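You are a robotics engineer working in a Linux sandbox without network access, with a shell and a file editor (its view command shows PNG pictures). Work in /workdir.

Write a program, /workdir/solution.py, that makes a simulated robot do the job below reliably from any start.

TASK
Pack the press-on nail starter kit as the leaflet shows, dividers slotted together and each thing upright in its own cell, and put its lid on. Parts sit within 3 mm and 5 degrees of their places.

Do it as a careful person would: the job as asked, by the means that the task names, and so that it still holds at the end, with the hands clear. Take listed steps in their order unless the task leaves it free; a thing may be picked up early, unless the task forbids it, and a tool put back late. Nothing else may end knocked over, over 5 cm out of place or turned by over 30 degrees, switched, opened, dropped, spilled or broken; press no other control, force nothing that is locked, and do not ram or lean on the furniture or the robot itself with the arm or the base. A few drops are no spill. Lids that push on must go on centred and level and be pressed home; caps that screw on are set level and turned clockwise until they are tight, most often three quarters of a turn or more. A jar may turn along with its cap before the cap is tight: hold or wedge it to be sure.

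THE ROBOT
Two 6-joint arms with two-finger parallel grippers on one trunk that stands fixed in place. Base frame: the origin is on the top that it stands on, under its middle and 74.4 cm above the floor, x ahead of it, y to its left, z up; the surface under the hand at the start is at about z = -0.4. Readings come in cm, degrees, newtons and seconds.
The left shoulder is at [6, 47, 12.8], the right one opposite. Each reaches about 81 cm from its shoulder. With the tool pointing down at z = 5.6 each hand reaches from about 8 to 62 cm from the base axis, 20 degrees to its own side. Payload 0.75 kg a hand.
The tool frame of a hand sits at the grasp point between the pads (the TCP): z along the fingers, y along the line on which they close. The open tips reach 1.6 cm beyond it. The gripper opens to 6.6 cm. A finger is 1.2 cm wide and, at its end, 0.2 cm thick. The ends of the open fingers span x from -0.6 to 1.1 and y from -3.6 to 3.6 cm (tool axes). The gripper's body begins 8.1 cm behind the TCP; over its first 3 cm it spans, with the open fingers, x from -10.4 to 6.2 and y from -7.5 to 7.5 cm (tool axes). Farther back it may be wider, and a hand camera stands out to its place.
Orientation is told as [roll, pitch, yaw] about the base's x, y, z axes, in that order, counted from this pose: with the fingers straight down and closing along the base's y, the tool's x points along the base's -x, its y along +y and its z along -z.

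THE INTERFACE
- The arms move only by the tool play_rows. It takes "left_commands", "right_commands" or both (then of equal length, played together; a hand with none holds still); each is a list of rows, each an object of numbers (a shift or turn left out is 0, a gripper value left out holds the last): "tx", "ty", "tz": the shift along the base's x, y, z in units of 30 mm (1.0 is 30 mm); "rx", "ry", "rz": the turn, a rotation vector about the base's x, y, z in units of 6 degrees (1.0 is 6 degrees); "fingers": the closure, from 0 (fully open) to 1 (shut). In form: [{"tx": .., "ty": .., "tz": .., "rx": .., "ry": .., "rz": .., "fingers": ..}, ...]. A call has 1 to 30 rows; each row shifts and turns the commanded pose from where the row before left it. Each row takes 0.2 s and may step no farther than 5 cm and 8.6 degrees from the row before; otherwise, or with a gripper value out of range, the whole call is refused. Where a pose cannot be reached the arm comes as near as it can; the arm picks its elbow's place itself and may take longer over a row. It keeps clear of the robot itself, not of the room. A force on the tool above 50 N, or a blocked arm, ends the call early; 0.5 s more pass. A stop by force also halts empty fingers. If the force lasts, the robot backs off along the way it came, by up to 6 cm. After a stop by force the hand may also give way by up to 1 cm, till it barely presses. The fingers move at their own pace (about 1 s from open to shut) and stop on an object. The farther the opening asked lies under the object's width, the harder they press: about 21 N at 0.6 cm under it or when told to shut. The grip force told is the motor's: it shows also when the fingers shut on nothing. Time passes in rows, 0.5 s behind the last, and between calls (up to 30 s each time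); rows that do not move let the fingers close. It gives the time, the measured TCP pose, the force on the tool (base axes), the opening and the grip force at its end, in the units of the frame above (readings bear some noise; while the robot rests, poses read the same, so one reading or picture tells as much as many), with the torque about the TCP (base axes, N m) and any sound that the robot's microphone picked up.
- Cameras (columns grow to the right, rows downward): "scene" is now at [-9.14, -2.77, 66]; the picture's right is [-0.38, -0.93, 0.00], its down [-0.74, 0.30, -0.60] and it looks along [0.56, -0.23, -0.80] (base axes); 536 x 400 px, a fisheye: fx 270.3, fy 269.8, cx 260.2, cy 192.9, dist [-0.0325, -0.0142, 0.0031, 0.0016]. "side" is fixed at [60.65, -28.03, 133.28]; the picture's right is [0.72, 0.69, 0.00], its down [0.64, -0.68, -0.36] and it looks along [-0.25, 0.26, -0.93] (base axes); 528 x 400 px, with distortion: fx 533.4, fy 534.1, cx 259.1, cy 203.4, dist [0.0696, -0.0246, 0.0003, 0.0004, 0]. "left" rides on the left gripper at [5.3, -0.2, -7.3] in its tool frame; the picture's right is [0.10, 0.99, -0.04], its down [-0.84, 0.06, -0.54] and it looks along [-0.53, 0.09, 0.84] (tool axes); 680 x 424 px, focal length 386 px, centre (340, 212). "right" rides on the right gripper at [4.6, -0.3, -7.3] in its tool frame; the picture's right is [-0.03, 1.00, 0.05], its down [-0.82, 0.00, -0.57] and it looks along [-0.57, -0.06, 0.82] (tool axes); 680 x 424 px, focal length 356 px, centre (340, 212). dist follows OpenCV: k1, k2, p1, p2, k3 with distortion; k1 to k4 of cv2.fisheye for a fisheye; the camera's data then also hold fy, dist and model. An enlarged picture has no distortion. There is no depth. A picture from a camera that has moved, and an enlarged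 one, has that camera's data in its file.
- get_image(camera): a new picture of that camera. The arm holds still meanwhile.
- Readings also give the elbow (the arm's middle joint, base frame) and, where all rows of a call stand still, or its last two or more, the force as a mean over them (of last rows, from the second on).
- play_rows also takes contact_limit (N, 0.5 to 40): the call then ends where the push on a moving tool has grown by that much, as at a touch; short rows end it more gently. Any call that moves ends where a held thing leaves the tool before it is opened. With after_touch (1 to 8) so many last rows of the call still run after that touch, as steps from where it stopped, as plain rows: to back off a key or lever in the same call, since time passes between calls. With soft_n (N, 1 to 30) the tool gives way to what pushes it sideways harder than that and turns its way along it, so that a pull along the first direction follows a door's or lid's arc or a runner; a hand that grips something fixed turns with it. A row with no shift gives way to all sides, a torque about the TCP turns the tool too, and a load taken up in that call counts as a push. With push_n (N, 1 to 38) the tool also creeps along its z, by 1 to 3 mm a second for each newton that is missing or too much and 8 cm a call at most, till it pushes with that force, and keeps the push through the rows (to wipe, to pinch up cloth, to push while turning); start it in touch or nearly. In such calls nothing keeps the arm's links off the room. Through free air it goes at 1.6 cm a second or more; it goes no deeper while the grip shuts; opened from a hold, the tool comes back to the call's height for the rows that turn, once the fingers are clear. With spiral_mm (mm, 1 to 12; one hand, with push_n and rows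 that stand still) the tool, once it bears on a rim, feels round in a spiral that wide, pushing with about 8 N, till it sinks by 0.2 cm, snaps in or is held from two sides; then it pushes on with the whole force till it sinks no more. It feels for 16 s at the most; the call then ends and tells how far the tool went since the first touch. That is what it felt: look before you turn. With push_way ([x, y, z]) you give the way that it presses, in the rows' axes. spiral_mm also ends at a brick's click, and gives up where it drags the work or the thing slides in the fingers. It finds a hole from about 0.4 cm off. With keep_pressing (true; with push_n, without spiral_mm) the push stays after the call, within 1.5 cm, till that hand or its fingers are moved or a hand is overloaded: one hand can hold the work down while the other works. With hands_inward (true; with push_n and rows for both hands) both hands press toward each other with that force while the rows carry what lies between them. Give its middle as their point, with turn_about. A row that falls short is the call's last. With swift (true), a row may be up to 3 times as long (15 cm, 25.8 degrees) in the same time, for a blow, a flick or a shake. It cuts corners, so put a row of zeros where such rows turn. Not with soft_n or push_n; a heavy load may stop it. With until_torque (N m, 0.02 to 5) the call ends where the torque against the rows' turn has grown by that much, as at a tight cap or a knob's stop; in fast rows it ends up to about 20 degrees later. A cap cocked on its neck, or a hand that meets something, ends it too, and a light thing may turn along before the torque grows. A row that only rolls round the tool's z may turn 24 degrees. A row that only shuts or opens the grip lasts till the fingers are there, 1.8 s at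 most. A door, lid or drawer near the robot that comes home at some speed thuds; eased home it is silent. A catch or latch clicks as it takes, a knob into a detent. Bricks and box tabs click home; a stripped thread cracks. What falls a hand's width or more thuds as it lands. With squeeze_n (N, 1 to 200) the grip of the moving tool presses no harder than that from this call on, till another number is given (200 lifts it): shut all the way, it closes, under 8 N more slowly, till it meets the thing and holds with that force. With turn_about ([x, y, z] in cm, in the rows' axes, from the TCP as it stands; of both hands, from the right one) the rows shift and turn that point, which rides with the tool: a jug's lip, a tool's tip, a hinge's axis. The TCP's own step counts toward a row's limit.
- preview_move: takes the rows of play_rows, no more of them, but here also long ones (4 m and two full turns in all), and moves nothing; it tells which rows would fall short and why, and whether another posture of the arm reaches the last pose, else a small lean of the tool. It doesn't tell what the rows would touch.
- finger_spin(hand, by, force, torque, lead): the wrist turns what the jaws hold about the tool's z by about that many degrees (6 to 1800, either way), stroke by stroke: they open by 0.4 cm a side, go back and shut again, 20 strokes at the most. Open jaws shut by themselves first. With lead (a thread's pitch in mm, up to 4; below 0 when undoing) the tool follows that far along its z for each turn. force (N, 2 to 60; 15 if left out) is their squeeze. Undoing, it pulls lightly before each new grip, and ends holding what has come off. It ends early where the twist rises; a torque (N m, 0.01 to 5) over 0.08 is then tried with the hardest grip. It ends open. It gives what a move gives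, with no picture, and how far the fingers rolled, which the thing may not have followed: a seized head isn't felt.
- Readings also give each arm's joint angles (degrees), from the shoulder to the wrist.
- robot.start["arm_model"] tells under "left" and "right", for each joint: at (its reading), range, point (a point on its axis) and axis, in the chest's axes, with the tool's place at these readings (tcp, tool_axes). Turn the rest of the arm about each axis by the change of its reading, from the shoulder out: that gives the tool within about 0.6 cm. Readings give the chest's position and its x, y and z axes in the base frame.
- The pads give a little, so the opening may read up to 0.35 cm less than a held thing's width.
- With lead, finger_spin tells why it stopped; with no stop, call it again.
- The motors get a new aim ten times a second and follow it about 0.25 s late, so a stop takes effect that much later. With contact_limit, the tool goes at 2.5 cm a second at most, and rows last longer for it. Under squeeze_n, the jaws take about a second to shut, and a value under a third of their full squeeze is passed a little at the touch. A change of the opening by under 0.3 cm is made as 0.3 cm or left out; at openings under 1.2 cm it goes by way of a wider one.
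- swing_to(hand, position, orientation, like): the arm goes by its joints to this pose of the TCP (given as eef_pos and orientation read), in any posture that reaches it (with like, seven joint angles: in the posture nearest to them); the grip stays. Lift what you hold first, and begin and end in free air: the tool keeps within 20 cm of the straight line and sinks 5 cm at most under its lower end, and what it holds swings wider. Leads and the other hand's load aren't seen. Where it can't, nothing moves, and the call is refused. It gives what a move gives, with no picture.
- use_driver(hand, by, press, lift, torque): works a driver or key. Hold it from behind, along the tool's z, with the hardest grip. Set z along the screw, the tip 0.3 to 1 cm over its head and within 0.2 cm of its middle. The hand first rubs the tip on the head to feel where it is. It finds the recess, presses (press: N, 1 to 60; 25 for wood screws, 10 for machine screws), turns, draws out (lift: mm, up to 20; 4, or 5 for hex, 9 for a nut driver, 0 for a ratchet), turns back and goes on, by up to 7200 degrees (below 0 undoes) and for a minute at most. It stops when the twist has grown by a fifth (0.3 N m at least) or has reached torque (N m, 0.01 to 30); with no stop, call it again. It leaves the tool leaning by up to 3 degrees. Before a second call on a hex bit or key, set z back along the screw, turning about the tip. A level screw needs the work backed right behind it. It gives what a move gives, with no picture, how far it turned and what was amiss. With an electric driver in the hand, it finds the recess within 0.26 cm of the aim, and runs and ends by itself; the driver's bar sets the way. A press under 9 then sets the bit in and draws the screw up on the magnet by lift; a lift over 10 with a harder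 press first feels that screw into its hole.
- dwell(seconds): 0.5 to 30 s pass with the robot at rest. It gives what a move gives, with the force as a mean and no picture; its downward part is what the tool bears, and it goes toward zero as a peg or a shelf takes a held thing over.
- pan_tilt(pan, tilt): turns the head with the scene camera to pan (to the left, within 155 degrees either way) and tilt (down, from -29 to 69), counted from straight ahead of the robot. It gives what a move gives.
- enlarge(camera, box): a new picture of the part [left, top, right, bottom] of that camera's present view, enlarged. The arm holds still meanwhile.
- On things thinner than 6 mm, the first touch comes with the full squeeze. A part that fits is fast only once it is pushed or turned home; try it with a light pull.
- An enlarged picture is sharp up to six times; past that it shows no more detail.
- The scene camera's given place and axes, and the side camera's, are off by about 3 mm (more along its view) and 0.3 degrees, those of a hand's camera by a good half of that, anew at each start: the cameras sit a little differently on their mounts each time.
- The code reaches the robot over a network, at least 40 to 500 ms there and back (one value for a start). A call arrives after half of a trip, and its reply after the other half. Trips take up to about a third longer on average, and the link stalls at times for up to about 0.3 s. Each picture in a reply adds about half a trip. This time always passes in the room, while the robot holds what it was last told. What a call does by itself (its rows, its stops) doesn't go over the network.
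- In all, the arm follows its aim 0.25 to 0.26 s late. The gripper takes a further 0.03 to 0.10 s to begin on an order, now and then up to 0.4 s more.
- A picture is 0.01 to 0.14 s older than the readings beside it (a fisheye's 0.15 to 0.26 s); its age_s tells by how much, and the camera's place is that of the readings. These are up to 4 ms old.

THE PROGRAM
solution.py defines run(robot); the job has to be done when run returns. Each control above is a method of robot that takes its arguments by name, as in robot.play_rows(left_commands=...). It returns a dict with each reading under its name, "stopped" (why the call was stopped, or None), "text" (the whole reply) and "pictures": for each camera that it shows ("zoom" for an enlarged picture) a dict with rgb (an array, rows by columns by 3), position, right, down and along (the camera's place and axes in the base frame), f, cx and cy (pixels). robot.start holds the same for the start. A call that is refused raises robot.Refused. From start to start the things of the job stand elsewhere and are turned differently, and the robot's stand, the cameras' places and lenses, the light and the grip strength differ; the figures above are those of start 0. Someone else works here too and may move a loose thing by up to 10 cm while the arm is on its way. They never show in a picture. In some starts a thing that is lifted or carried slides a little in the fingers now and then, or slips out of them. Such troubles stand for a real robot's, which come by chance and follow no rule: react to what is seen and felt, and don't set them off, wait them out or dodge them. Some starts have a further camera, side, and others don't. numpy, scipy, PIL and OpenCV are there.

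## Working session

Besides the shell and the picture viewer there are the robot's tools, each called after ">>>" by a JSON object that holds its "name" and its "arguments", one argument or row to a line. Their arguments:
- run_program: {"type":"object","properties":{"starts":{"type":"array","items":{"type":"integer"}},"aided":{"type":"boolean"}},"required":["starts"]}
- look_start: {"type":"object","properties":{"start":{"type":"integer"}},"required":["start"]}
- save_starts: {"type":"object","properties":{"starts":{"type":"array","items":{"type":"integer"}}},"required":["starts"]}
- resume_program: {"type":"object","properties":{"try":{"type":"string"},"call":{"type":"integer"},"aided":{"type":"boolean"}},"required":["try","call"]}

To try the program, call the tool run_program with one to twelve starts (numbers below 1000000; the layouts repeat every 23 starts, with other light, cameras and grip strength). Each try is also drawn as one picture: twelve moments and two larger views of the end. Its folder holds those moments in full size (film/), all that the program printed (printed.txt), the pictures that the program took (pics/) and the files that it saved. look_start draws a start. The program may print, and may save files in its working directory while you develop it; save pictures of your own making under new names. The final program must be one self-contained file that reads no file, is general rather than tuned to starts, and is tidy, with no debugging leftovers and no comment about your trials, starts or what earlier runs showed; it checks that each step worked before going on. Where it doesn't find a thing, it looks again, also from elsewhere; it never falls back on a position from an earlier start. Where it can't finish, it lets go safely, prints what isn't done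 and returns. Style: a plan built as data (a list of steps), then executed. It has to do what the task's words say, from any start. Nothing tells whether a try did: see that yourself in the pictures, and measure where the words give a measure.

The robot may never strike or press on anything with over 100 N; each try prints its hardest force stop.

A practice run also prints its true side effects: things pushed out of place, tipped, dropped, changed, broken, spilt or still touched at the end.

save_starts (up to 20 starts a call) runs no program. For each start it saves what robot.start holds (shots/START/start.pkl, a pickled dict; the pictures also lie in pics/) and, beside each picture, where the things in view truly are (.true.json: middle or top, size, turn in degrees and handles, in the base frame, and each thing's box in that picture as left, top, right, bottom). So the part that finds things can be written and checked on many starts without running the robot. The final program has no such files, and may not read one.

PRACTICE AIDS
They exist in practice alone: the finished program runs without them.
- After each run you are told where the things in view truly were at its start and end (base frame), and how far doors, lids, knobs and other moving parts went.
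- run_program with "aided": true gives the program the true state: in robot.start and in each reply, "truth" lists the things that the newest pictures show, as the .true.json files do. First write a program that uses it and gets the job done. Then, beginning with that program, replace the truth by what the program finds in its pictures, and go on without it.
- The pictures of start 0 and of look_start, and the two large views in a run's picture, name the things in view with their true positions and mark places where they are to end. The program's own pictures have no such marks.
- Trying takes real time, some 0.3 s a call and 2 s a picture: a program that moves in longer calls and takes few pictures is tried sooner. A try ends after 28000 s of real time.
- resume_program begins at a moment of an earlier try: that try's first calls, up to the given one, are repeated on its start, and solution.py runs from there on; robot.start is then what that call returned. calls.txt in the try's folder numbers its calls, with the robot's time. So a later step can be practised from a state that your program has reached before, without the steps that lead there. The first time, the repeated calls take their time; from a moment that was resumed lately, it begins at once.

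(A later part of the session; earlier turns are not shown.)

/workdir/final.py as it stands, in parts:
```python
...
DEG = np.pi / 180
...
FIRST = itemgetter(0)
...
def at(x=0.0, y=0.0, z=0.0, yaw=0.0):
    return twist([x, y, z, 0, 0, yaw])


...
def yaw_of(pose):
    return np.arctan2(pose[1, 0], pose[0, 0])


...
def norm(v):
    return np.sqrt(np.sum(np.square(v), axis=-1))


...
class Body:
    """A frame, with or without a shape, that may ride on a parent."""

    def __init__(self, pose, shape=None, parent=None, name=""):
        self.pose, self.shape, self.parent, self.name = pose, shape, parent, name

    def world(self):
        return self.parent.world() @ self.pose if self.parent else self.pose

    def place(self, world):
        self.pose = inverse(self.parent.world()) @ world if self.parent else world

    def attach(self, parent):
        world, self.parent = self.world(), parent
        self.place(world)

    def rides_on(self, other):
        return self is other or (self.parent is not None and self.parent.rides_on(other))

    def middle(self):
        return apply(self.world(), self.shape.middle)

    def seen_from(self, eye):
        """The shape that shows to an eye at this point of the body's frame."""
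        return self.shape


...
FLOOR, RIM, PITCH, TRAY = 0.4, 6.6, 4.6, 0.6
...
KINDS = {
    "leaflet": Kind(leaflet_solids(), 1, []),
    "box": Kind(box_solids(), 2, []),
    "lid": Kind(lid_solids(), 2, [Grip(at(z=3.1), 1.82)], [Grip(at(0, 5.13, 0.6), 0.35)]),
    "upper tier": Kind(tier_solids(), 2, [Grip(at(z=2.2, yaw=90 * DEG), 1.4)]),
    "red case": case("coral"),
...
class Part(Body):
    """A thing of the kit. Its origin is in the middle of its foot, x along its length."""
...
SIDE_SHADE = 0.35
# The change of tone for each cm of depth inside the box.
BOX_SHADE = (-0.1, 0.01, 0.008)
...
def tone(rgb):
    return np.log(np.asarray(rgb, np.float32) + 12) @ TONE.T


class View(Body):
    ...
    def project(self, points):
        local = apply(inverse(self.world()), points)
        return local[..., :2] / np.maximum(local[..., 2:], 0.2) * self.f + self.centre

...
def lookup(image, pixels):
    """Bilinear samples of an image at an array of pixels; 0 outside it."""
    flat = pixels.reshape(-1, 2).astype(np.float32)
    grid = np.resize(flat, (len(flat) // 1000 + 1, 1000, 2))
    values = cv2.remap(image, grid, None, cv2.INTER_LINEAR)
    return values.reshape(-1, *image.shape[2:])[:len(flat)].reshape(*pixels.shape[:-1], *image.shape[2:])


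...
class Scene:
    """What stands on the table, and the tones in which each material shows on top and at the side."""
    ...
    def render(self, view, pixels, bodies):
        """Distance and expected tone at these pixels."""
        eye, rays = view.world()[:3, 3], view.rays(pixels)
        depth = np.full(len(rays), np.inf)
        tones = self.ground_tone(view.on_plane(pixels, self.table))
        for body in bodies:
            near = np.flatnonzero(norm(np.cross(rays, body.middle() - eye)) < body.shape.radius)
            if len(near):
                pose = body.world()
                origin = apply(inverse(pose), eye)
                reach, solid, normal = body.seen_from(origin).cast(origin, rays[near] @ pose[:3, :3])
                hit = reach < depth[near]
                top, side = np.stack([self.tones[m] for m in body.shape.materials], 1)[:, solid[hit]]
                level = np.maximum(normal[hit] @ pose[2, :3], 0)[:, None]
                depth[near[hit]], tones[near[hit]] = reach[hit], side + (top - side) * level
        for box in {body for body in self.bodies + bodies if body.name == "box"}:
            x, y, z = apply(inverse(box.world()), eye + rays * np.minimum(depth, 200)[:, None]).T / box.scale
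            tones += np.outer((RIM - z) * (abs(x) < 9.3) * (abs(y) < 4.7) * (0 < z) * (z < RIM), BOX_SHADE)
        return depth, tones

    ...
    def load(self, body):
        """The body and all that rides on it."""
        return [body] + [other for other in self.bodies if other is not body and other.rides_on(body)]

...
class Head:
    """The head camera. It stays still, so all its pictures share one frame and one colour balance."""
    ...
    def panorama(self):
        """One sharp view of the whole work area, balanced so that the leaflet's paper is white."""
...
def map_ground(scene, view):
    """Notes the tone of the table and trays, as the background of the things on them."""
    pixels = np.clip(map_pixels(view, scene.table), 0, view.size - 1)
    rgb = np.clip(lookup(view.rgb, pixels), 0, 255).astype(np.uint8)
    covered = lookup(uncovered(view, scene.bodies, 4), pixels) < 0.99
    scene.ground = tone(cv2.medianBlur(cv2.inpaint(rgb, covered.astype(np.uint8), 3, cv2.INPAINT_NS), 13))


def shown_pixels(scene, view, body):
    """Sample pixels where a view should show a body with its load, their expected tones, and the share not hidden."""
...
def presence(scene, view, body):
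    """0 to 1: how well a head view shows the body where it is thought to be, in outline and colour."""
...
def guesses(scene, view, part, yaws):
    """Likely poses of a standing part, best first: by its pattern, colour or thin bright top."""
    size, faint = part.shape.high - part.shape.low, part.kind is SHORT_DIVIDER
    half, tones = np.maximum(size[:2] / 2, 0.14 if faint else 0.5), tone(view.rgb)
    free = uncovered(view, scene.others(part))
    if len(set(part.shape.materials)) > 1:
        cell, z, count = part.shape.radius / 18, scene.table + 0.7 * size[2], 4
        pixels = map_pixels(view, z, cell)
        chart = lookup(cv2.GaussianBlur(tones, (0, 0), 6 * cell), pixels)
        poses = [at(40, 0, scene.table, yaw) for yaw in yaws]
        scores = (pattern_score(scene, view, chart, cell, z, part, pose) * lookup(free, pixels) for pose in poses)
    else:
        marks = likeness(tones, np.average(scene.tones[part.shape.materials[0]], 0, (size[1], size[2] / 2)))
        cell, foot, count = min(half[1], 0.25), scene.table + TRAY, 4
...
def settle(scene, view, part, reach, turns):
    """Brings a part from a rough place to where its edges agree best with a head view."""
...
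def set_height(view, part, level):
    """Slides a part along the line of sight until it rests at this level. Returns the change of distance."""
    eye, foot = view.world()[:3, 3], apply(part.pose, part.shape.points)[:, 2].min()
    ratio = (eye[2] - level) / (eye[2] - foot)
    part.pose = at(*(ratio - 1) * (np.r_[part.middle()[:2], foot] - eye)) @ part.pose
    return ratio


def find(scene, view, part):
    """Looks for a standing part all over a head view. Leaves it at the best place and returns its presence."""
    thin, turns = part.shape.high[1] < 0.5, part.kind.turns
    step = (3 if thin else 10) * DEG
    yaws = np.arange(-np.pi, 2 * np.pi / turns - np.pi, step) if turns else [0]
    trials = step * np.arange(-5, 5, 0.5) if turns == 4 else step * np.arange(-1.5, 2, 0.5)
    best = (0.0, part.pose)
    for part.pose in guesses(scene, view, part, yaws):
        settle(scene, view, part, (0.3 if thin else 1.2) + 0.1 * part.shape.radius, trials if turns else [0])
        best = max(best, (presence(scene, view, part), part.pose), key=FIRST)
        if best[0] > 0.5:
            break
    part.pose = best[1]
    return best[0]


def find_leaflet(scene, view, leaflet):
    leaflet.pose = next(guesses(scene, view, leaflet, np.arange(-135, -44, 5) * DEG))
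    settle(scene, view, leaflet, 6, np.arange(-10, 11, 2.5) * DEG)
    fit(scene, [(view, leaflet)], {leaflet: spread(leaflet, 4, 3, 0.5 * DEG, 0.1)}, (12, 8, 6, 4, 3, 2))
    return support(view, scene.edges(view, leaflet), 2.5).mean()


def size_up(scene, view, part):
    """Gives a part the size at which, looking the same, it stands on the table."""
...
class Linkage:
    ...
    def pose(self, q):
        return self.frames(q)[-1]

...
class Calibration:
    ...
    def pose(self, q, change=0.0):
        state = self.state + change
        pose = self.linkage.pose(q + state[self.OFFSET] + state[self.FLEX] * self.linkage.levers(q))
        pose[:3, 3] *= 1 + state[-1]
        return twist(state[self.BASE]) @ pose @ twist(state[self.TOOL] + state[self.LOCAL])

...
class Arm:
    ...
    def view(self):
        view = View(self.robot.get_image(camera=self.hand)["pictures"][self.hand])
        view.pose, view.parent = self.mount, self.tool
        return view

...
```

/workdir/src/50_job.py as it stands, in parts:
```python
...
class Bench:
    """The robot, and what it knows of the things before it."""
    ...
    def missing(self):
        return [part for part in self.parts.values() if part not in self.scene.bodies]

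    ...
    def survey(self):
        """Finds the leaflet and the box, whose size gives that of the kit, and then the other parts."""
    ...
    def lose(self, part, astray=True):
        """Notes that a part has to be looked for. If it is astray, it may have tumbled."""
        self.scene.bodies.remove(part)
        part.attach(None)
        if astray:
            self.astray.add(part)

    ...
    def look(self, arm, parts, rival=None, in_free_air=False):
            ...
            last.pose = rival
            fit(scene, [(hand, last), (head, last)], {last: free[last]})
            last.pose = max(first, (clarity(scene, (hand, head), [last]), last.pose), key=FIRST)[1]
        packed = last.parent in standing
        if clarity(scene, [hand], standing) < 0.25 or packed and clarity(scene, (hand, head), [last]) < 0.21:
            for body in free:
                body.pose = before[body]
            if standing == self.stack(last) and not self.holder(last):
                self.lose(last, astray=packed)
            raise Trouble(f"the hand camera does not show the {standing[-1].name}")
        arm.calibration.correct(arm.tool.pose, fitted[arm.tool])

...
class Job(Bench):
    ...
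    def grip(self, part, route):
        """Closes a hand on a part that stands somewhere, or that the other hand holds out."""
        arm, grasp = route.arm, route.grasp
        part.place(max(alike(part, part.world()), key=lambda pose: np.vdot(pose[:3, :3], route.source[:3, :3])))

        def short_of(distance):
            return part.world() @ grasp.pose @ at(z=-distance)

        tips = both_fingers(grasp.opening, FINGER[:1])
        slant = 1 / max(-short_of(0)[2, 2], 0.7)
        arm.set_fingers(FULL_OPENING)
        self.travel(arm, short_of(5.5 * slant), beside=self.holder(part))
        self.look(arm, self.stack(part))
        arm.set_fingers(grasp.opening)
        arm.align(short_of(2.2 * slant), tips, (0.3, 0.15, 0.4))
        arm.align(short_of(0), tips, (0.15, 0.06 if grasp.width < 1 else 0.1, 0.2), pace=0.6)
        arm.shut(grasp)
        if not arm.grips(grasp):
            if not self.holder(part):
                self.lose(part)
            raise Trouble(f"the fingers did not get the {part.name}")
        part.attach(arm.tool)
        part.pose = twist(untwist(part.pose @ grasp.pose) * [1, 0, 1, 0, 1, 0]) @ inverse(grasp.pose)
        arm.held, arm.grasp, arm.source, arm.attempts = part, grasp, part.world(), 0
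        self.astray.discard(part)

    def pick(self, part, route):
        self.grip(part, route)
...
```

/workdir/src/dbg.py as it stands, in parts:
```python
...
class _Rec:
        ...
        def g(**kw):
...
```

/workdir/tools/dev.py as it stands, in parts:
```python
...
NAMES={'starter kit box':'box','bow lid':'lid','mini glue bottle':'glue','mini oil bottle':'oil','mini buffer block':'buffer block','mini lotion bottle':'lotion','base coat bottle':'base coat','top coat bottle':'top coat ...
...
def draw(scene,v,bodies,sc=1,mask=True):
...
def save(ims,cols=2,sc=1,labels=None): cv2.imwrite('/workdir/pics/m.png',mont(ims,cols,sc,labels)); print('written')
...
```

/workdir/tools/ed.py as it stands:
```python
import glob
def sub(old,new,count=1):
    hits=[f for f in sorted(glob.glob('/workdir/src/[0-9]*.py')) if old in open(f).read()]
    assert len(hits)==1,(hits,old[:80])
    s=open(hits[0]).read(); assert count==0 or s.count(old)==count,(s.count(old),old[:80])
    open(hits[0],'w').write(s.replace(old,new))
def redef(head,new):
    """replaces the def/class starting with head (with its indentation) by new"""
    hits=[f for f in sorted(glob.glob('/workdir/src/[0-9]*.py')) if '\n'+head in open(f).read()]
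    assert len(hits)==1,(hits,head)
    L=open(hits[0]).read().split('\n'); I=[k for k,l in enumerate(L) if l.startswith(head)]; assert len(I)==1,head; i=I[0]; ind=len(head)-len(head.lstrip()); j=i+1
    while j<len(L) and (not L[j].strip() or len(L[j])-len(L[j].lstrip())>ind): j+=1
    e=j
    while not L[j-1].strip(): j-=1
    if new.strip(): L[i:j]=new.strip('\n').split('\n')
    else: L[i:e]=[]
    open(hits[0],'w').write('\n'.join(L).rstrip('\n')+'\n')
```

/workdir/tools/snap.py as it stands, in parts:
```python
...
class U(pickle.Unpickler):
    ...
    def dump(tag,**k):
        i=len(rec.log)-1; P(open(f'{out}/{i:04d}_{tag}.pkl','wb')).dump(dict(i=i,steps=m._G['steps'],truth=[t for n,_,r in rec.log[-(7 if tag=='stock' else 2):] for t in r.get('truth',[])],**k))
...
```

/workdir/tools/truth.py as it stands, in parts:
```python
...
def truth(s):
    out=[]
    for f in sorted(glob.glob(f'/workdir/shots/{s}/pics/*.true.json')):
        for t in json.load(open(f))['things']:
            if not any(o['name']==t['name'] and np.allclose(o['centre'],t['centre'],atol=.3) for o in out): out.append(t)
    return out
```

```bash
cd /workdir && ls runs/019_start22 && python3 tools/ev.py runs/019_* && cat tools/dev.py tools/load.py tools/replay.py tools/rel.py && tail -3 runs/019_start19/printed.txt | cut -c1-300
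```

```text
calls.txt
film
film.png
log.pkl
pics
printed.txt
solution.py
trace.txt
== runs/019_start19
  509 blu R0c8 L24
== runs/019_start22
== runs/019_start34
  115 sho2 L0 R0
== runs/019_start35
  115 sho2 L0 R24
  476 upp R12 <516 upper tier does not go in>
  624 blu L0 R12
== runs/019_start36
  340 top L12 <348 fingers did not get top coat> <369 H top p63 t0/0 e5> L12
  401 rem L24 R12
== runs/019_start37
import sys,glob,time,os; sys.path.insert(0,'/workdir/tools')
from load import load; from mont import mont; from truth import truth
for _f in sorted(glob.glob('/workdir/src/[0-9]*.py')): exec(compile(open(_f).read(),_f,'exec'))
np.set_printoptions(precision=2,suppress=True,linewidth=200,sign=' ',floatmode='fixed',legacy='1.25')
NAMES={'starter kit box':'box','bow lid':'lid','mini glue bottle':'glue','mini oil bottle':'oil','mini buffer block':'buffer block','mini lotion bottle':'lotion','base coat bottle':'base coat','top coat bottle':'top coat','mini remover bottle':'remover','glitter vial':'glitter','nail case':'red case'}
def true_poses(s):
    out={};k=0
    for t in truth(s):
        n=NAMES.get(t['name'],t['name'])
        if n=='short divider': k+=1; n+=f' {k}'
        out[n]=at(*t['centre'][:2],t['foot_top_z'][0],t['yaw']*DEG)
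        if n=='box': sc=t['size'][0]/19
    return out,sc
def draw(scene,v,bodies,sc=1,mask=True):
    im=v.rgb[:,:,::-1]
    im=cv2.resize(np.clip(im,0,255).astype('u1'),None,fx=sc,fy=sc)
    if mask:
        cs,_=cv2.findContours(cv2.resize((v.clear<.5).astype('u1'),None,fx=sc,fy=sc),cv2.RETR_LIST,cv2.CHAIN_APPROX_SIMPLE); cv2.drawContours(im,cs,-1,(0,255,255),1)
    for b in bodies:
        e=scene.edges(v,b); s=support(v,e)
        for p,q in zip(placed(v,e)[1],s): cv2.circle(im,tuple(int(x) for x in np.rint(((p+.5)*sc-.5)*8)),8,(0,255,0) if q>.3 else (255,0,0),-1,cv2.LINE_AA,3)
    return im
def save(ims,cols=2,sc=1,labels=None): cv2.imwrite('/workdir/pics/m.png',mont(ims,cols,sc,labels)); print('written')
RUNS=[2,3,4,7,9,10,11,12,13,15,16]
def zooms(s):
    log,P=load(f'/workdir/runs/007_start{s}'); return [p for i,c,r,p in P if c=='scene+']
import pickle,glob,cv2,re,numpy as np,os
def load(d):
    """returns log and list of (call index, camera, reply, picture dict with rgb)"""
    log=pickle.load(open(d+'/log.pkl','rb'))
    fs=[f for f in glob.glob(d+'/pics/*.png') if not os.path.basename(f).startswith('000_')]
    fs.sort(key=lambda f:int(os.path.basename(f).split('_')[0]))
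    out=[];k=0;last=log[0][2]
    for i,(n,kw,r) in enumerate(log):
        if 'left_eef_pos' in r: last=r
        if i and r.get('pictures'):
            for c,p in r['pictures'].items():
                if k>=len(fs): break
                p=dict(p); p['file']=fs[k]; p['rgb']=cv2.imread(fs[k])[:,:,::-1].copy(); k+=1
                out.append((i,kw.get('camera')+('+' if n=='enlarge' else ''),{**last,**r},p))
    return log,out
"""replay(rundir, stop=None, hook=None) -> namespace of the run's own solution.py, fed with logged replies"""
import sys,pickle,glob,os,cv2,numpy as np
sys.path.insert(0,'/workdir/tools'); from mont import mont
class Stop(BaseException): pass
class Fake:
    class Refused(Exception): pass
    def __init__(s,d,stop):
        s.log=pickle.load(open(d+'/log.pkl','rb')); s.i=0; s.stop=stop; s.d=d
        s.files=sorted([f for f in glob.glob(d+'/pics/*.png') if not os.path.basename(f).startswith('000_')],key=lambda f:int(os.path.basename(f).split('_')[0])); s.start=s.reply(0)
    def reply(s,i):
        r=dict(s.log[i][2]); r['pictures']={c:{**p,'rgb':cv2.imread(s.files.pop(0) if i else f'{s.d}/pics/000_{c}.png')[:,:,::-1].copy()} for c,p in r.get('pictures',{}).items()}
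        return r
    def __getattr__(s,n):
        def f(**kw):
            s.i+=1
            if s.i>=len(s.log) or (s.stop and s.i>s.stop): raise Stop
            if s.log[s.i][0]!=n: print('DIVERGED at',s.i,n,s.log[s.i][0]); raise Stop
            if 'refused' in s.log[s.i][2]: raise s.Refused(s.log[s.i][2]['refused'])
            return s.reply(s.i)
        return f
def replay(d,stop=None,hook=None,src=None,pre=None):
    G={'__name__':'sol'}; exec(compile(open(src or d+'/solution.py').read(),'sol','exec'),G)
    rec=G['_G']['rec']=G['_Rec'](Fake(d,stop))
    if hook: G['_G']['hook']=lambda *a:hook(G,len(rec.log)-1,*a)
    if pre: pre(G)
    try: G['_run'](rec)
    except Stop: pass
    except G['Trouble'] as e: print('trouble',e)
    return G
def draw(G,scene,v,bodies,sc=1,crop=None):
    im=cv2.resize(np.clip(v.rgb[:,:,::-1],0,255).astype('u1'),None,fx=sc,fy=sc)
    cs,_=cv2.findContours(cv2.resize((v.clear<.5).astype('u1'),None,fx=sc,fy=sc),cv2.RETR_LIST,cv2.CHAIN_APPROX_SIMPLE); cv2.drawContours(im,cs,-1,(0,255,255),1)
    for b in bodies:
        e=scene.edges(v,b); s=G['support'](v,e)
        for p,q in zip(G['placed'](v,e)[1],s): cv2.circle(im,tuple(int(x) for x in np.rint(((p+.5)*sc-.5)*8)),8,(0,255,0) if q>.3 else (255,0,0),-1,cv2.LINE_AA,3)
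    return im
def save(ims,cols=2,sc=1,labels=None): cv2.imwrite('/workdir/pics/m.png',mont(ims,cols,sc,labels)); print('written')
if __name__=='__main__':
    d=sys.argv[1]; want=[int(x) for x in sys.argv[2].split(',')]; sc=float(sys.argv[3]) if len(sys.argv)>3 else .8; ims=[]
    def hook(G,i,job,arm,parts,S,V):
        if i in want:
            for v in V: ims.append(draw(G,job.scene,v,[p for u,p in S if u is v]))
    replay(d,max(want),hook); save(ims,2,sc)
"""true offset from goal (mm, base axes) of bottles/cases: last look, before opening, after opening, after retreat"""
import pickle,sys,numpy as np,re
TN={'glu':'glue','oil':'oil','buf':'buffer','lot':'lotion','bas':'base coat','top':'top coat','rem':'remover','gli':'glitter','red':'nail case'}
K=list(TN); A=[]
for d in sys.argv[1:]:
    L=pickle.load(open(d+'/log.pkl','rb')); out=[]
    for l in open(d+'/trace.txt'):
        w=l.split()
        if w[1]=='STEP': n=w[2][:3]
        if w[1]=='pick': arm=w[2][0]+w[5]; yaw=int(w[-3])
        if w[1]=='look': last=int(w[0])
        if w[1]=='letgo' and n in TN:
            i=int(w[0]); row=[]
            for j in (last,i,i+1,i+2):
                T=L[j][2]['truth']; b=[t for t in T if 'box' in t['name']][0]; q=[t for t in T if TN[n] in t['name']]
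                if not q: row.append([np.nan]*2); continue
                s=b['size'][0]/19; a=np.radians(b['yaw']%180-180); R=np.array([[np.cos(a),-np.sin(a)],[np.sin(a),np.cos(a)]]); k=K.index(n)
                g=np.array([(k%4-1.5)*4.6,2.3-4.6*(k//4)]) if k<8 else np.array([-4.55,0])
                row.append(10*(np.array(q[0]['centre'][:2])-b['centre'][:2]-R@g*s))
            row=np.array(row)
            if np.abs(row[-1]).max()<8: A.append((n,arm,yaw,row))
np.set_printoptions(precision=1,suppress=True)
for n in K:
    R=np.array([a[3] for a in A if a[0]==n]); print(n,len(R),'mean',np.nanmean(R,0).ravel(),'sd',np.nanstd(R,0).ravel(),'max',np.linalg.norm(R[:,-1],axis=1).max().round(1))
for n in sorted({a[1] for a in A}):
    R=np.array([a[3] for a in A if a[1]==n]); print(n,len(R),'mean',np.nanmean(R,0).ravel(),'sd',np.nanstd(R,0).ravel())
wall 1344 cpu 66
```

```bash
cd /workdir && cat > tools/sv.py <<'EOF'
"""sv.py [-v] runs/X ...: the survey's first panorama under the current code"""
from dev import *
def pano(d,k=0):
    log,P=load(d) if 0 else (pickle.load(open(d+'/log.pkl','rb')),None)
    fs=sorted([f for f in glob.glob(d+'/pics/*.png') if not os.path.basename(f).startswith('000_')],key=lambda f:int(os.path.basename(f).split('_')[0])); Z=[];T=None
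    for n,kw,r in log[1:]:
        for c,p in r.get('pictures',{}).items():
            f=fs.pop(0)
            if n=='enlarge': Z.append({**p,'file':f})
        if len(Z)>=7*k+7: break
    Z=[{**p,'rgb':cv2.imread(p['file'])[:,:,::-1].copy()} for p in Z[7*k:]]
    h=Head.__new__(Head); h.enlarged=lambda t:Z.pop(0); return h,h.panorama(),log[0][2].get('truth')
import pickle
if __name__=='__main__':
  ims=[]
  for d in [a for a in sys.argv[1:] if a!='-v']:
    h,v,T=pano(d); S=Scene(); map_ground(S,v); l,b=Part('leaflet',1.0),Part('box',.96)
    a=find_leaflet(S,v,l); size_up(S,v,l); S.bodies.append(l); c=find(S,v,b)
    print(d[5:],'%.2f %.2f'%(a,c),l.pose[:3,3],'%.0f %.2f'%(yaw_of(l.pose)/DEG,l.scale),b.pose[:3,3])
    ims.append(draw(S,v,[l,b]))
  if '-v' in sys.argv: save(ims,1,1)
EOF
python3 tools/sv.py -v runs/019_start22
```

```text
019_start22 0.75 0.02 [47.56 -4.41 -0.50] -102 0.97 [71.62 22.23 -0.14]
written
```

View /workdir/pics/m.png

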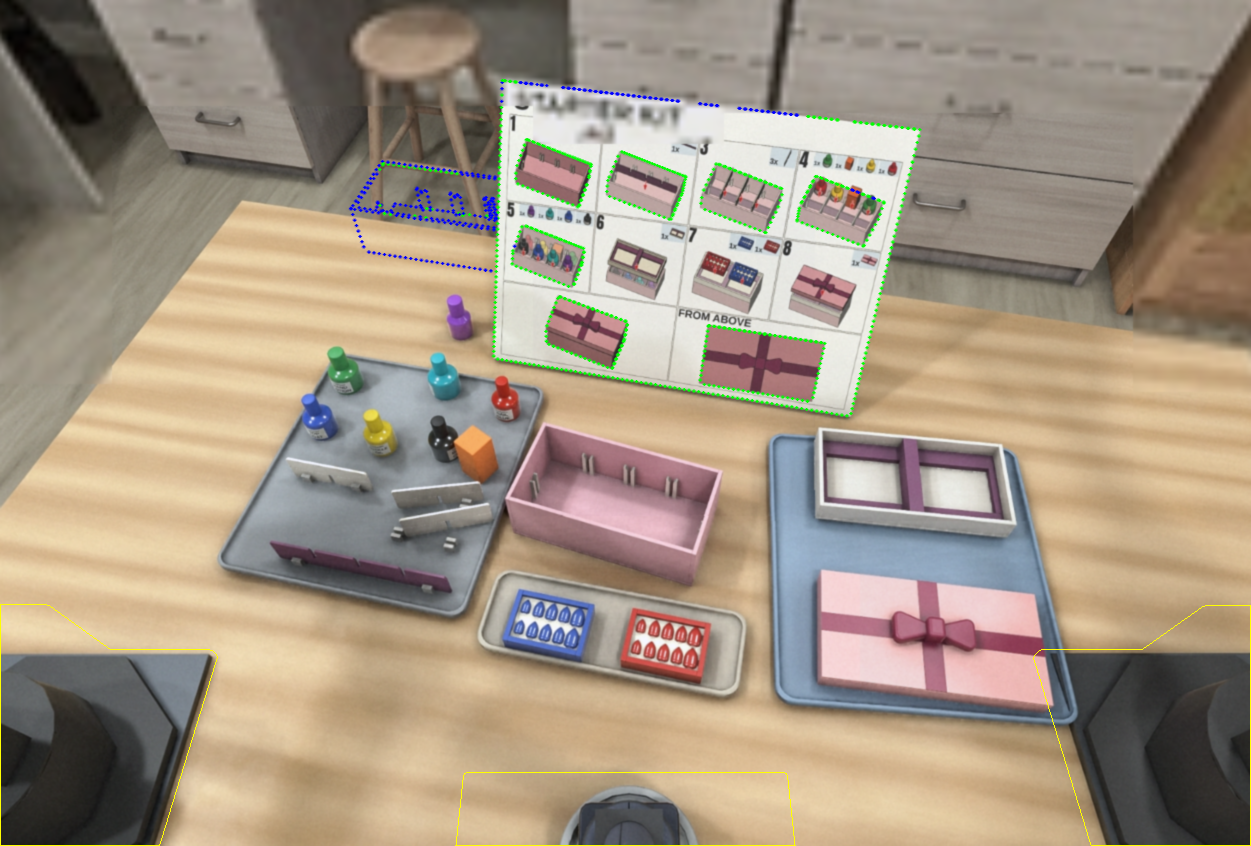

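```bash
cd /workdir && cat > tools/sv2.py <<'EOF'
from sv import *
import pickle
out=[]
for d in sys.argv[1:]:
    h,v,T=pano(d); S=Scene(); map_ground(S,v); l,b=Part('leaflet',1.0),Part('box',.96)
    a=find_leaflet(S,v,l); size_up(S,v,l); S.bodies.append(l)
    s=int(d.split('start')[1]); t=[t for t in (T or truth(s)) if 'box' in t['name']][0]
    G=list(guesses(S,v,b,np.arange(-np.pi,0,10*DEG)))
    b.pose=at(*t['centre'][:2],-.2,t['yaw']*DEG); settle(S,v,b,2,[0]); px,tn,_=shown_pixels(S,v,b); seen=tone(lookup(v.rgb,px))
    out.append(f"{s}: {[int(norm(g[:2,3]-t['centre'][:2])) for g in G]} p{100*presence(S,v,b):.0f} d{(100*(seen-tn).mean(0)).astype(int)} c{100*np.corrcoef(seen[:,0],tn[:,0])[0,1]:.0f}")
print('\n'.join(out))
EOF
(python3 tools/sv2.py runs/019_* runs/016_* > /tmp/a.txt 2>&1 & python3 tools/sv2.py runs/017_* runs/015_* > /tmp/b.txt 2>&1; wait; paste /tmp/a.txt /tmp/b.txt); python3 - <<'EOF'
import pickle
L=pickle.load(open('/workdir/runs/019_start22/log.pkl','rb'))
for n,k,r in L[:8]:
    for c,p in r.get('pictures',{}).items():
        if c in('zoom','scene'): print(n,k,{a:p[a] for a in('position','along','f','cx','cy')})
EOF
```

```text
19: [48, 57, 47, 2] p52 d[21 -3 -3] c41	11: [61, 51, 45, 1] p41 d[ 30   0   0] c40
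22: [60, 49, 24, 47] p51 d[24 -5 -1] c37	12: [27, 52, 54, 2] p34 d[ 26   3   3] c36
34: [0, 44, 26, 51] p51 d[ 19   0   1] c45	13: [1, 47, 26, 58] p39 d[ 25   5   1] c45
35: [28, 1, 45, 53] p43 d[28 -2  2] c33	14: [0, 27, 60, 49] p52 d[24  0 -2] c43
36: [45, 1, 27, 58] p52 d[19 -1  0] c51	15: [54, 30, 47, 1] p26 d[36 -6  4] c49
37: [27, 0, 50, 58] p31 d[23 -5  7] c43	16: [48, 50, 29, 58] p31 d[23 -1  8] c49
0: [59, 0, 48, 26] p50 d[ 22   0   0] c51	17: [50, 25, 60, 1] p48 d[ 20   0   0] c34
1: [56, 1, 48, 26] p40 d[40  0 -3] c52	18: [0, 29, 7, 21] p52 d[20 -2 -3] c57
10: [1, 48, 23, 49] p53 d[ 20   1   2] c48	20: [24, 1, 13, 28] p30 d[ 41   0   0] c41
4: [30, 59, 0, 53] p49 d[27 -3  0] c42	21: [1, 60, 26, 53] p53 d[22 -2 -2] c47
5: [69, 1, 26, 55] p42 d[28 -4  1] c39	2: [1, 58, 27, 59] p48 d[30 -1  0] c43
6: [30, 0, 8, 50] p36 d[37 -1  0] c42	3: [50, 64, 53, 49] p36 d[21 -4  7] c42
8: [0, 29, 51, 46] p39 d[ 29   1   6] c49	7: [0, 48, 49, 49] p47 d[ 23   5   0] c48
9: [46, 56, 6, 7] p39 d[30 -1  0] c44	
start {} {'position': array([-10.53,  -1.15,  64.21]), 'along': array([ 0.3546, -0.0744, -0.932 ]), 'f': 240.6, 'cx': 272.7, 'cy': 194.7}
get_image {'camera': 'scene'} {'position': array([-8.8 , -0.  , 65.75]), 'along': array([ 5.722e-01,  3.000e-04, -8.201e-01]), 'f': 240.6, 'cx': 272.7, 'cy': 194.7}
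enlarge {'camera': 'scene', 'box': [72, 0, 472, 400]} {'position': array([-8.8 , -0.  , 65.75]), 'along': array([ 5.722e-01,  3.000e-04, -8.201e-01]), 'f': 124.9, 'cx': 267.8, 'cy': 267.8}
enlarge {'camera': 'scene', 'box': [313, 180, 425, 293]} {'position': array([-8.8 , -0.  , 65.75]), 'along': array([ 5.722e-01,  3.000e-04, -8.201e-01]), 'f': 865.4, 'cx': -146.4, 'cy': 77.8}
enlarge {'camera': 'scene', 'box': [211, 174, 337, 300]} {'position': array([-8.8 , -0.  , 65.75]), 'along': array([ 5.722e-01,  3.000e-04, -8.201e-01]), 'f': 933.9, 'cx': 262.1, 'cy': 84.5}
```

```bash
cd /workdir && cat > tools/sv3.py <<'EOF'
"""full survey on stored panoramas: presence with nominal tones and tone residuals per material"""
from sv import *
import collections
R=collections.defaultdict(list); _l=learn_tones; PR=collections.defaultdict(list); RK=collections.defaultdict(list); _g=guesses; _f=find
import dev
def lt(scene,view,body):
    b={m:scene.tones[m].copy() for m in set(body.shape.materials)}; _l(scene,view,body)
    for m in b: R[body.name[:3],m].append((scene.tones[m]-b[m])/.7)
N=[0]
def gs(*a):
    for g in _g(*a): N[0]+=1; yield g
P=[]; _p=presence
def pr(*a): P.append(_p(*a)); return P[-1]
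def fd(scene,view,part):
    P.clear(); r=_f(scene,view,part); PR[part.name].append((r,int(np.argmax(P)),max([0]+[p for p in P if p<.8*r]))); return r
dev.learn_tones=lt; dev.find=fd; dev.presence=pr
for d in sys.argv[2:]:
    h,v,T=pano(d); s=int(d.split('start')[1]); dev.Head=lambda *a:h; h.panorama=lambda:v
    B=Bench.__new__(Bench); B.arms=[]; B.robot=None; B.scene=S=Scene(); B.parts={n:Part(n,1.0 if n=='leaflet' else .96) for n in KINDS}
    try: B.survey()
    except Trouble as e: print(s,e); continue
    E={}
    for t in T or truth(s):
        n=NAMES.get(t['name'],t['name']); c=[p.middle()-t['centre'] for p in S.bodies if p.name.startswith(n) or 'case' in n and 'case' in p.name]
        if c: E[n+str(len(E))]=min(c,key=norm)
    m=np.median(list(E.values()),0); bad={n:E[n]-m for n in E if norm(E[n]-m)>.45}
    if bad or B.missing(): print(s,bad,[p.name for p in B.missing()])
pickle.dump((dict(R),dict(PR)),open(sys.argv[1],'wb'))
EOF
cat > tools/sv4.py <<'EOF'
import pickle,numpy as np,sys
A=[pickle.load(open(f'/tmp/sv{k}.pkl','rb')) for k in (0,1)]
for k in A[0][1]:
    v=np.array(A[0][1][k]+A[1][1][k]); print(k[:3]+k[-1],'min %d med %d rank %s false %d'%(100*v[:,0].min(),100*np.median(v[:,0]),np.bincount(v[:,1].astype(int)),100*v[:,2].max()),end=' | ')
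print()
if sys.argv[1:]:
  for k in A[0][0]:
    v=np.array(A[0][0][k]+A[1][0][k]); print(*k,(100*v.mean(0)).astype(int).ravel(),(100*v.std(0)).astype(int).ravel())
EOF
cd tools && cat > e10.py <<'EOF'
from ed import *
sub('''    if len(set(part.shape.materials)) > 1:''','''    if len(set(part.shape.materials) - {"rib"}) > 1:''')
EOF
python3 e10.py; cd ..; time (python3 tools/sv3.py /tmp/sv0.pkl runs/019_* runs/016_* runs/007_start{2,3,4,7,9} & python3 tools/sv3.py /tmp/sv1.pkl runs/017_* runs/015_* runs/007_start1?; wait); python3 tools/sv4.py 1
```

```text
13 {'upper tier3': array([ 0.00,  0.46,  0.02]), 'lid6': array([-0.20,  0.41, -0.00])} []
14 {'short divider4': array([ 0.05, -4.99,  0.01])} []
15 {'upper tier3': array([ 0.16, -0.62,  0.01]), 'lid6': array([ 0.40, -0.59, -0.01])} ['blue case']
20 {'short divider2': array([ 3.72,  0.34,  0.08])} []
3 {'short divider5': array([-0.38, -1.37,  0.03])} []
11 the box or the leaflet is not in sight
15 {'upper tier3': array([ 0.14, -0.62,  0.01]), 'lid6': array([ 0.33, -0.60, -0.01])} ['blue case']
19 {'upper tier3': array([-0.25, -0.90, -0.05]), 'lid6': array([-0.05, -0.96, -0.08])} []
35 {'upper tier3': array([-0.23,  0.50,  0.05]), 'lid6': array([-0.09,  0.50,  0.01])} []
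1 {'short divider2': array([ 3.54, -3.94, -0.01])} []
10 {'short divider4': array([  1.46, -11.34,   0.01])} []
9 {'upper tier3': array([ 0.41,  0.48, -0.03]), 'lid6': array([ 0.57,  0.32,  0.03])} []
3 {'short divider5': array([-0.40, -1.36,  0.03])} []
9 {'upper tier3': array([ 0.42,  0.48, -0.03]), 'lid6': array([ 0.57,  0.33,  0.03])} []
boxx min 14 med 40 rank [32  8] false 15 | lidd min 32 med 64 rank [37] false 3 | uppr min 48 med 66 rank [33  1  3] false 9 | rede min 29 med 47 rank [35  0  0  2] false 11 | blue min 1 med 46 rank [31  3  1  2] false 7 | lonr min 43 med 53 rank [35  1  0  1] false 28 | bufk min 24 med 53 rank [25  3  4  5] false 20 | glue min 22 med 42 rank [19 11  4  3] false 15 | oill min 27 med 45 rank [19  7  7  4] false 10 | lotn min 28 med 46 rank [15 14  8] false 14 | bast min 30 med 49 rank [24  9  3  1] false 10 | topt min 44 med 51 rank [27  2  7  1] false 18 | remr min 35 med 46 rank [15  7 10  5] false 9 | glir min 33 med 52 rank [29  3  4  1] false 10 | sho1 min 40 med 59 rank [30  4  1  2] false 45 | sho2 min 30 med 55 rank [25 10  1  0  1] false 46 | sho3 min 19 med 46 rank [24  3  5  0  1  1  0  0  3] false 37 | 
lea print [ 0  0  0 11  0  0] [0 0 0 2 2 1]
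lea paper [ 0  0  0 15  0  0] [0 0 0 1 0 0]
box pink [41 -7 -3 15  3  5] [5 2 2 6 3 4]
box rib [ 0  0  0 49  1  0] [0 0 0 8 2 2]
lid rose [  1  -1   0 -17   4   0] [7 4 2 7 2 3]
lid ribbon [ 4 -3  4 -5  8  7] [11  5  4 10  6  6]
upp plum [ 7 -7  2 13 -6  5] [11  2  2  9  3  3]
upp cream [ 2 -1 -1 -1  2  0] [ 8  2  2 10  1  2]
red coral [  4 -17  -8   8 -24  -3] [10  9  9 11  6  8]
red cream [-23  11   6   0   0   0] [7 2 2 0 0 0]
blu azure [ 6  8 12  9 16 26] [8 4 5 8 2 5]
blu cream [ -4 -10 -15   0   0   0] [4 2 2 0 0 0]
lon wine [ 11 -11   0  -3  -4   2] [7 2 2 6 2 3]
buf orange [ 14 -10 -12   1   0  -7] [10  5 17 13  5 16]
glu red [  5  -5  -4  27 -39 -20] [ 8  9 13 10 12 12]
oil yellow [ 11  -2 -15  13   0 -34] [10  2 16  8  3 16]
lot green [14  4 -1 24 19 -8] [9 4 6 6 4 7]
bas black [14 -1 -1 40  0  1] [ 7  1  2 12  4 10]
top blue [ 6  3  3 18 13 22] [8 4 6 6 3 5]
rem teal [ 9  4  2 19 34 21] [ 8  8  6 10 11  8]
gli purple [ 12  -1   1  17 -14  17] [10  4  5 12  6  7]
sho card [-1 -1 -2 -5  0  0] [ 5  2  3 11  0  1]
real	5m3.258s
user	9m48.014s
sys	0m7.677s
```

```bash
cd /workdir/tools && cat > e10.py <<'EOF'
from ed import *
sub('''# The change of tone for each cm of depth inside the box.''','''# The change of tone for each cm of depth inside the box, once its dividers are in.''')
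sub('''            tones += np.outer((RIM - z) * (abs(x) < 9.3) * (abs(y) < 4.7) * (0 < z) * (z < RIM), BOX_SHADE)
''','''            inside = (abs(x) < 9.3) & (abs(y) < 4.7) & (0 < z) & (z < RIM)
            tones += np.outer((RIM - z) * inside, BOX_SHADE) * min(0.2 + 0.16 * len(self.load(box)), 1)
''')
EOF
python3 e10.py; cd ..; cat > tools/sv5.py <<'EOF'
from sv import *
import dev; ims=[]
for a in sys.argv[1:]:
    d,_,n=a.partition(':'); n=n or 'short'
    h,v,T=pano(d); s=int(d.split('start')[1]); dev.Head=lambda *a:h; h.panorama=lambda:v
    B=Bench.__new__(Bench); B.arms=[]; B.robot=None; B.scene=S=Scene(); B.parts={n:Part(n,1.0 if n=='leaflet' else .96) for n in KINDS}; B.survey()
    P=[p for p in B.parts.values() if n in p.name]; c=v.project(np.mean([t['centre'] for t in T or truth(s) if n in t['name']],0)).astype(int)*2
    print(s,[round(presence(S,v,p),2) for p in P+[B.parts['box']]]); ims.append(draw(S,v,P,2,False)[c[1]-170:c[1]+170,max(c[0]-290,0):max(c[0]-290,0)+580])
save(ims,2)
EOF
python3 tools/sv5.py runs/017_start14 runs/017_start20 runs/015_start3 runs/016_start1 runs/016_start10 runs/017_start15:case
```

```text
14 [0.6, 0.46, 0.61, 0.68]
20 [0.45, 0.52, 0.23, 0.55]
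3 [0.59, 0.63, 0.38, 0.68]
1 [0.56, 0.6, 0.17, 0.67]
10 [0.68, 0.74, 0.61, 0.7]
15 [0.58, 0.62, 0.6]
written
```

View /workdir/pics/m.png

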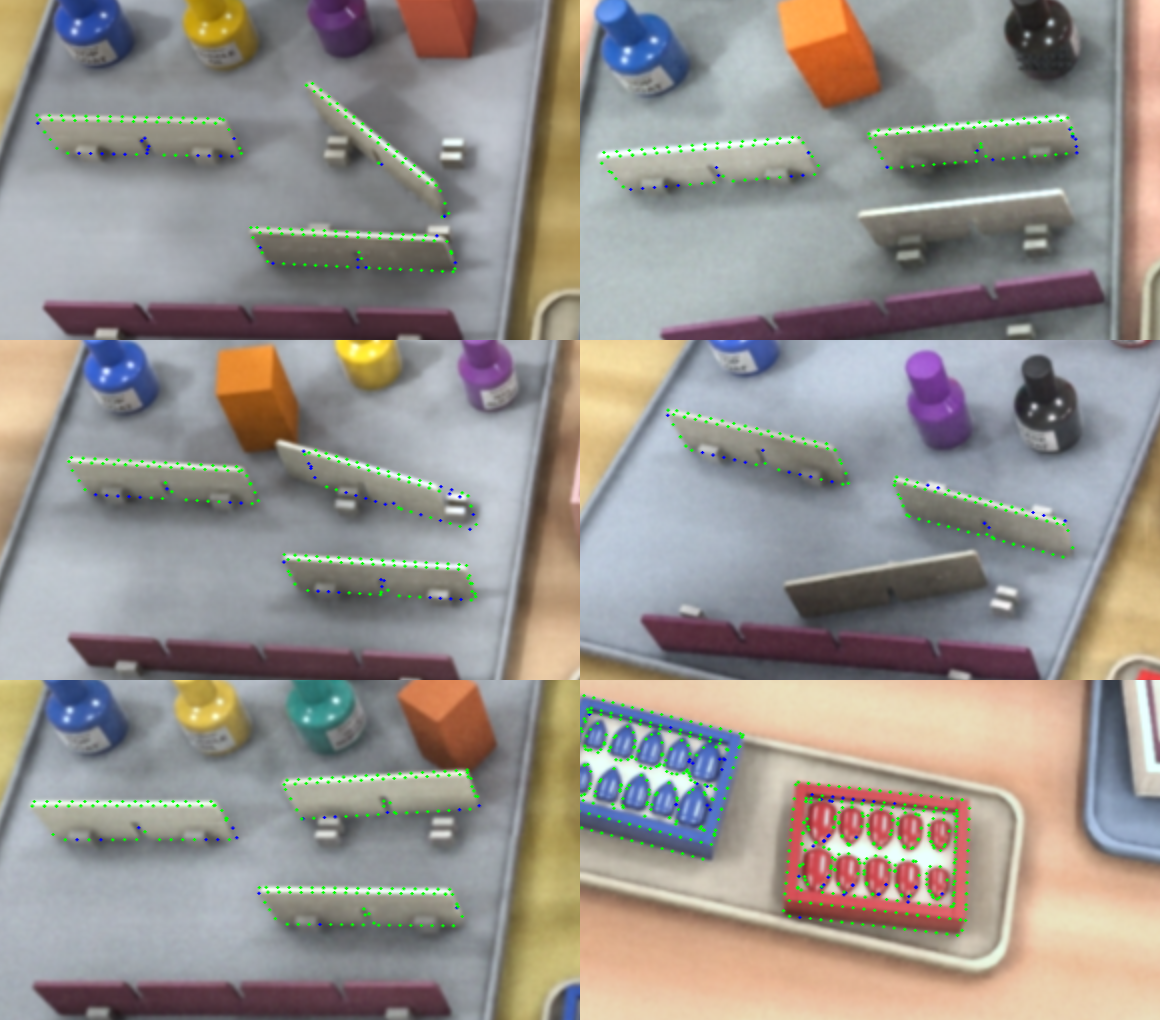

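```bash
cd /workdir && cat > tools/sv6.py <<'EOF'
"""stores the scene just before the short dividers are searched"""
from sv import *
import dev; from snap import P
class Got(Exception): pass
_f=find
for d in sys.argv[1:]:
    h,v,T=pano(d); s=int(d.split('start')[1]); dev.Head=lambda *a:h; h.panorama=lambda:v
    L=pickle.load(open(d+'/log.pkl','rb')); Z=[r for n,k,r in L if n=='enlarge'][:7]; T=Z[2].get('truth') or truth(s)
    B=Bench.__new__(Bench); B.arms=[]; B.robot=None; B.scene=S=Scene(); B.parts={n:Part(n,1.0 if n=='leaflet' else .96) for n in KINDS}
    def fd(S,v,p):
        if 'short' in p.name: raise Got
        return _f(S,v,p)
    dev.find=fd
    try: B.survey()
    except Got: pickle.dump((S,v,B.parts['box'].scale,[t for t in T if 'short' in t['name']]),open(f'/workdir/cache/sd_{d[5:]}.pkl','wb'))
EOF
cat > tools/sv7.py <<'EOF'
from sv import *
import dev; out=[]
for f in sorted(glob.glob('/workdir/cache/sd_*.pkl'))[int(sys.argv[1])::2]:
    S,v,sc,T=pickle.load(open(f,'rb')); o=[]; bad=False
    for b in S.bodies: b.kind=KINDS[b.name]
    for k in (1,2,3):
        p=Part(f'short divider {k}',sc); r=find(S,v,p); set_height(v,p,0.1)
        e=[norm((p.middle()-t['centre'])[:2]) for t in T]
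        if e and min(e)<1.1: T.pop(int(np.argmin(e))); o.append('%d'%(100*r)); bad|=r<.3
        else: o.append('%d!e%.0f'%(100*r,min(e+[99]))); bad=True
        if k<3 or not T: S.bodies.append(p)
    for t in T:
        p=Part('short divider 1',sc); G=[norm(g[:2,3]-t['centre'][:2]) for g in guesses(S,v,p,np.arange(-np.pi,0,3*DEG))]
        p.pose=at(*t['centre'][:2],0.1,t['yaw']*DEG); settle(S,v,p,.9,[0]); o.append('miss p%d g%d:%.1f'%(100*presence(S,v,p),np.argmin(G),min(G)))
    if bad: out.append(f[18:-4]+' '+' '.join(o))
print('\n'.join(out))
EOF
(python3 tools/sv6.py runs/019_* runs/016_* & python3 tools/sv6.py runs/017_* runs/015_* ; wait); time (python3 tools/sv7.py 0 & python3 tools/sv7.py 1; wait)
```

```text
015_start3 64 62 45!e2 miss p57 g7:1.3
017_start20 54 40 30!e32 miss p19 g0:0.4
016_start1 60 60 19!e20 miss p17 g3:13.0
019_start22 55 58 22
real	1m0.567s
user	1m52.256s
sys	0m3.360s
```

```bash
cd /workdir/tools && cat > e10.py <<'EOF'
from ed import *
sub('''self.lose(last, astray=packed)''','''self.lose(last)''')
sub('''    """A frame, with or without a shape, that may ride on a parent."""

''','''    """A frame, with or without a shape, that may ride on a parent."""

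    # How much brighter than usual its upright faces are.
    lit = 0.0

''')
sub('''                level = np.maximum(normal[hit] @ pose[2, :3], 0)[:, None]
''','''                side[:, 0] += body.lit
                level = np.maximum(normal[hit] @ pose[2, :3], 0)[:, None]
''')
redef('def find(scene','''
def find(scene, view, part):
    """Looks for a standing part all over a head view. Leaves it at the best place and returns its presence."""
    thin, turns = part.shape.high[1] < 0.5, part.kind.turns
    step = (3 if thin else 10) * DEG
    yaws = np.arange(-np.pi, 2 * np.pi / turns - np.pi, step) if turns else [0]
    trials = step * np.arange(-5, 5, 0.5) if turns == 4 else step * np.arange(-1.5, 2, 0.5)
    best = (0.0, part.pose, 0.0)
    for part.lit in (0.0, 0.25, -0.4) if thin else (0.0,):
        for guess in guesses(scene, view, part, yaws):
            for shift in (0, -1.3, 1.3) if thin else (0,):
                part.pose = guess @ at(shift)
                settle(scene, view, part, (0.3 if thin else 1.2) + 0.1 * part.shape.radius, trials if turns else [0])
                best = max(best, (presence(scene, view, part), part.pose, part.lit), key=FIRST)
            if best[0] > 0.5:
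                break
        if best[0] > 0.45:
            break
    _, part.pose, part.lit = best
    return best[0]
''')
sub('''        self.astray.discard(part)
''','''        self.astray.discard(part)
        part.lit = 0.0
''')
EOF
python3 e10.py; cd ..; sed -i 's/bad|=r<.3/bad|=r<.4/' tools/sv7.py; time (python3 tools/sv7.py 0 & python3 tools/sv7.py 1; wait); python3 tools/brief.py 2>&1 | head -3; sed -n '/^476 /,/^5[56][0-9] /p' runs/019_start35/trace.txt | cut -c1-150 | head -40; sed -n '/^340 /,/^375 /p' runs/019_start36/trace.txt | cut -c1-250 | head -14
```

```text
017_start11 47 37 37
017_start17 52 49 45!e28 miss p37 g4:0.6
015_start2 59 51 50!e26 miss p46 g1:0.3
016_start1 61 60 23!e33 miss p17 g3:13.0
476 STOCK missing [] moved [] glu[0 1 0|0 0 0]p0 oil[0 1 0|0 0 0]p0 buf[0 -1 0|0 0 1]p0 lot[0 0 0|0 0 0]p0 bas[0 1 0|0 0 0]p0 top[1 1 0|0 0 0]p0 rem[0
476 STEP upper tier
476 pick right 0.51 tilt 12 (46 -23 yaw 14 bend 87) (34 3 yaw 28 bend 45)
479  look  upp 74/71 p51  col[24, 54]
484   grip 1.25
487  look  upp 75/68 
490  look [-2 0 -3|0 0 0] box[4 4 -7|0 0 0] -/55 p40 upp 68/76 rel[-4 -4 28|0 0 0]T[-1 0 17|0]
496   align 6 [-1 0 1|0 0 0]
499  look  box[2 4 0|0 0 0] -/71 p46 upp 69/75 rel[-3 -4 7|0 0 0]T[0 0 -1|0]
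505   align 6 [0 -1 0|0 0 0]
508  look  box[2 5 0|0 0 0] -/70 p46 upp 70/74 rel[-3 -4 7|0 0 0]T[0 1 -1|0]
516  look  box[3 5 0|0 0 0] -/70 p50 upp 70/75 rel[-3 -5 7|0 0 0]T[0 1 -1|0]
516 TROUBLE the upper tier does not go in
527 STOCK missing [] moved [('box', [36.2, 2.9, 2.2], 1.0), ('upper tier', [25.6, -45.1, 26.5], 1.0), ('long divider', [36.3, 2.9, 0.9], 1.0), ('buffe
527 STEP upper tier
530  look  box[0 -1 2|0 0 0] -/53 p31 upp 70/74 rel[1 3 18|0 0 0]T[1 5 13|0]
536  look  box -/70 p48 upp 72/78 rel[-1 -2 2|-1 1 1]T[0 0 -1|0]
539  look  box[0 0 2|0 0 0] -/32 p40 upp 69/67 rel[1 -1 7|0 0 0]T[2 1 6|1]
545  look  box -/31 p33 upp 70/70 rel[-1 2 3|1 1 0]T[0 2 2|2]
548  look  box -/49 p27 upp 72/76 rel[1 0 14|0 0 0]T[1 0 12|1]
553  look  box -/40 p30 upp 70/72 rel[-1 3 4|1 1 0]T[0 2 3|2]
340  look  box 78/71 p60 bas 56/51 rel[-1 0 0|0 0 0]T[0 1 1|0] col[28, 35]
340 STEP top coat
340 pick left 0.37 tilt 12 (46 35 yaw -0 bend 96) (37 4 yaw -5 bend 59)
343  look  top 73/68 p54  col[86, 64]
348   grip 0.00
348 TROUBLE the fingers did not get the top coat
369 HUNT top 4 p63 [47.0, 26.6, 2.8] tilt 0 true [46.8, 26.1, 2.9] 0
369 STOCK missing [] moved [('top coat', [47.0, 26.6, 2.8], 1.0)] glu[0 1 0|0 0 0]p0 oil[-1 0 0|0 0 0]p0 buf[0 0 0|0 0 0]p0 lot[1 0 0|0 0 0]p0 bas[0 1 0|0 0 0]p0 top[-238 83 2|0 0 0]p70
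369 STEP top coat
369 pick left 0.37 tilt 12 (47 27 yaw -7 bend 86) (37 4 yaw -5 bend 59)
372  look  top 72/67  col[83, 62]
377   grip 1.36
380  look  top[1 0 -1|0 -1 0] 50/61 
383  look [1 1 1|0 0 0] box 64/72 p60 top[0 0 -1|0 -2 0] 35/42 rel[0 0 74|2 0 0]T[0 1 73|1]
real	2m8.089s
user	3m40.232s
sys	0m9.395s
```

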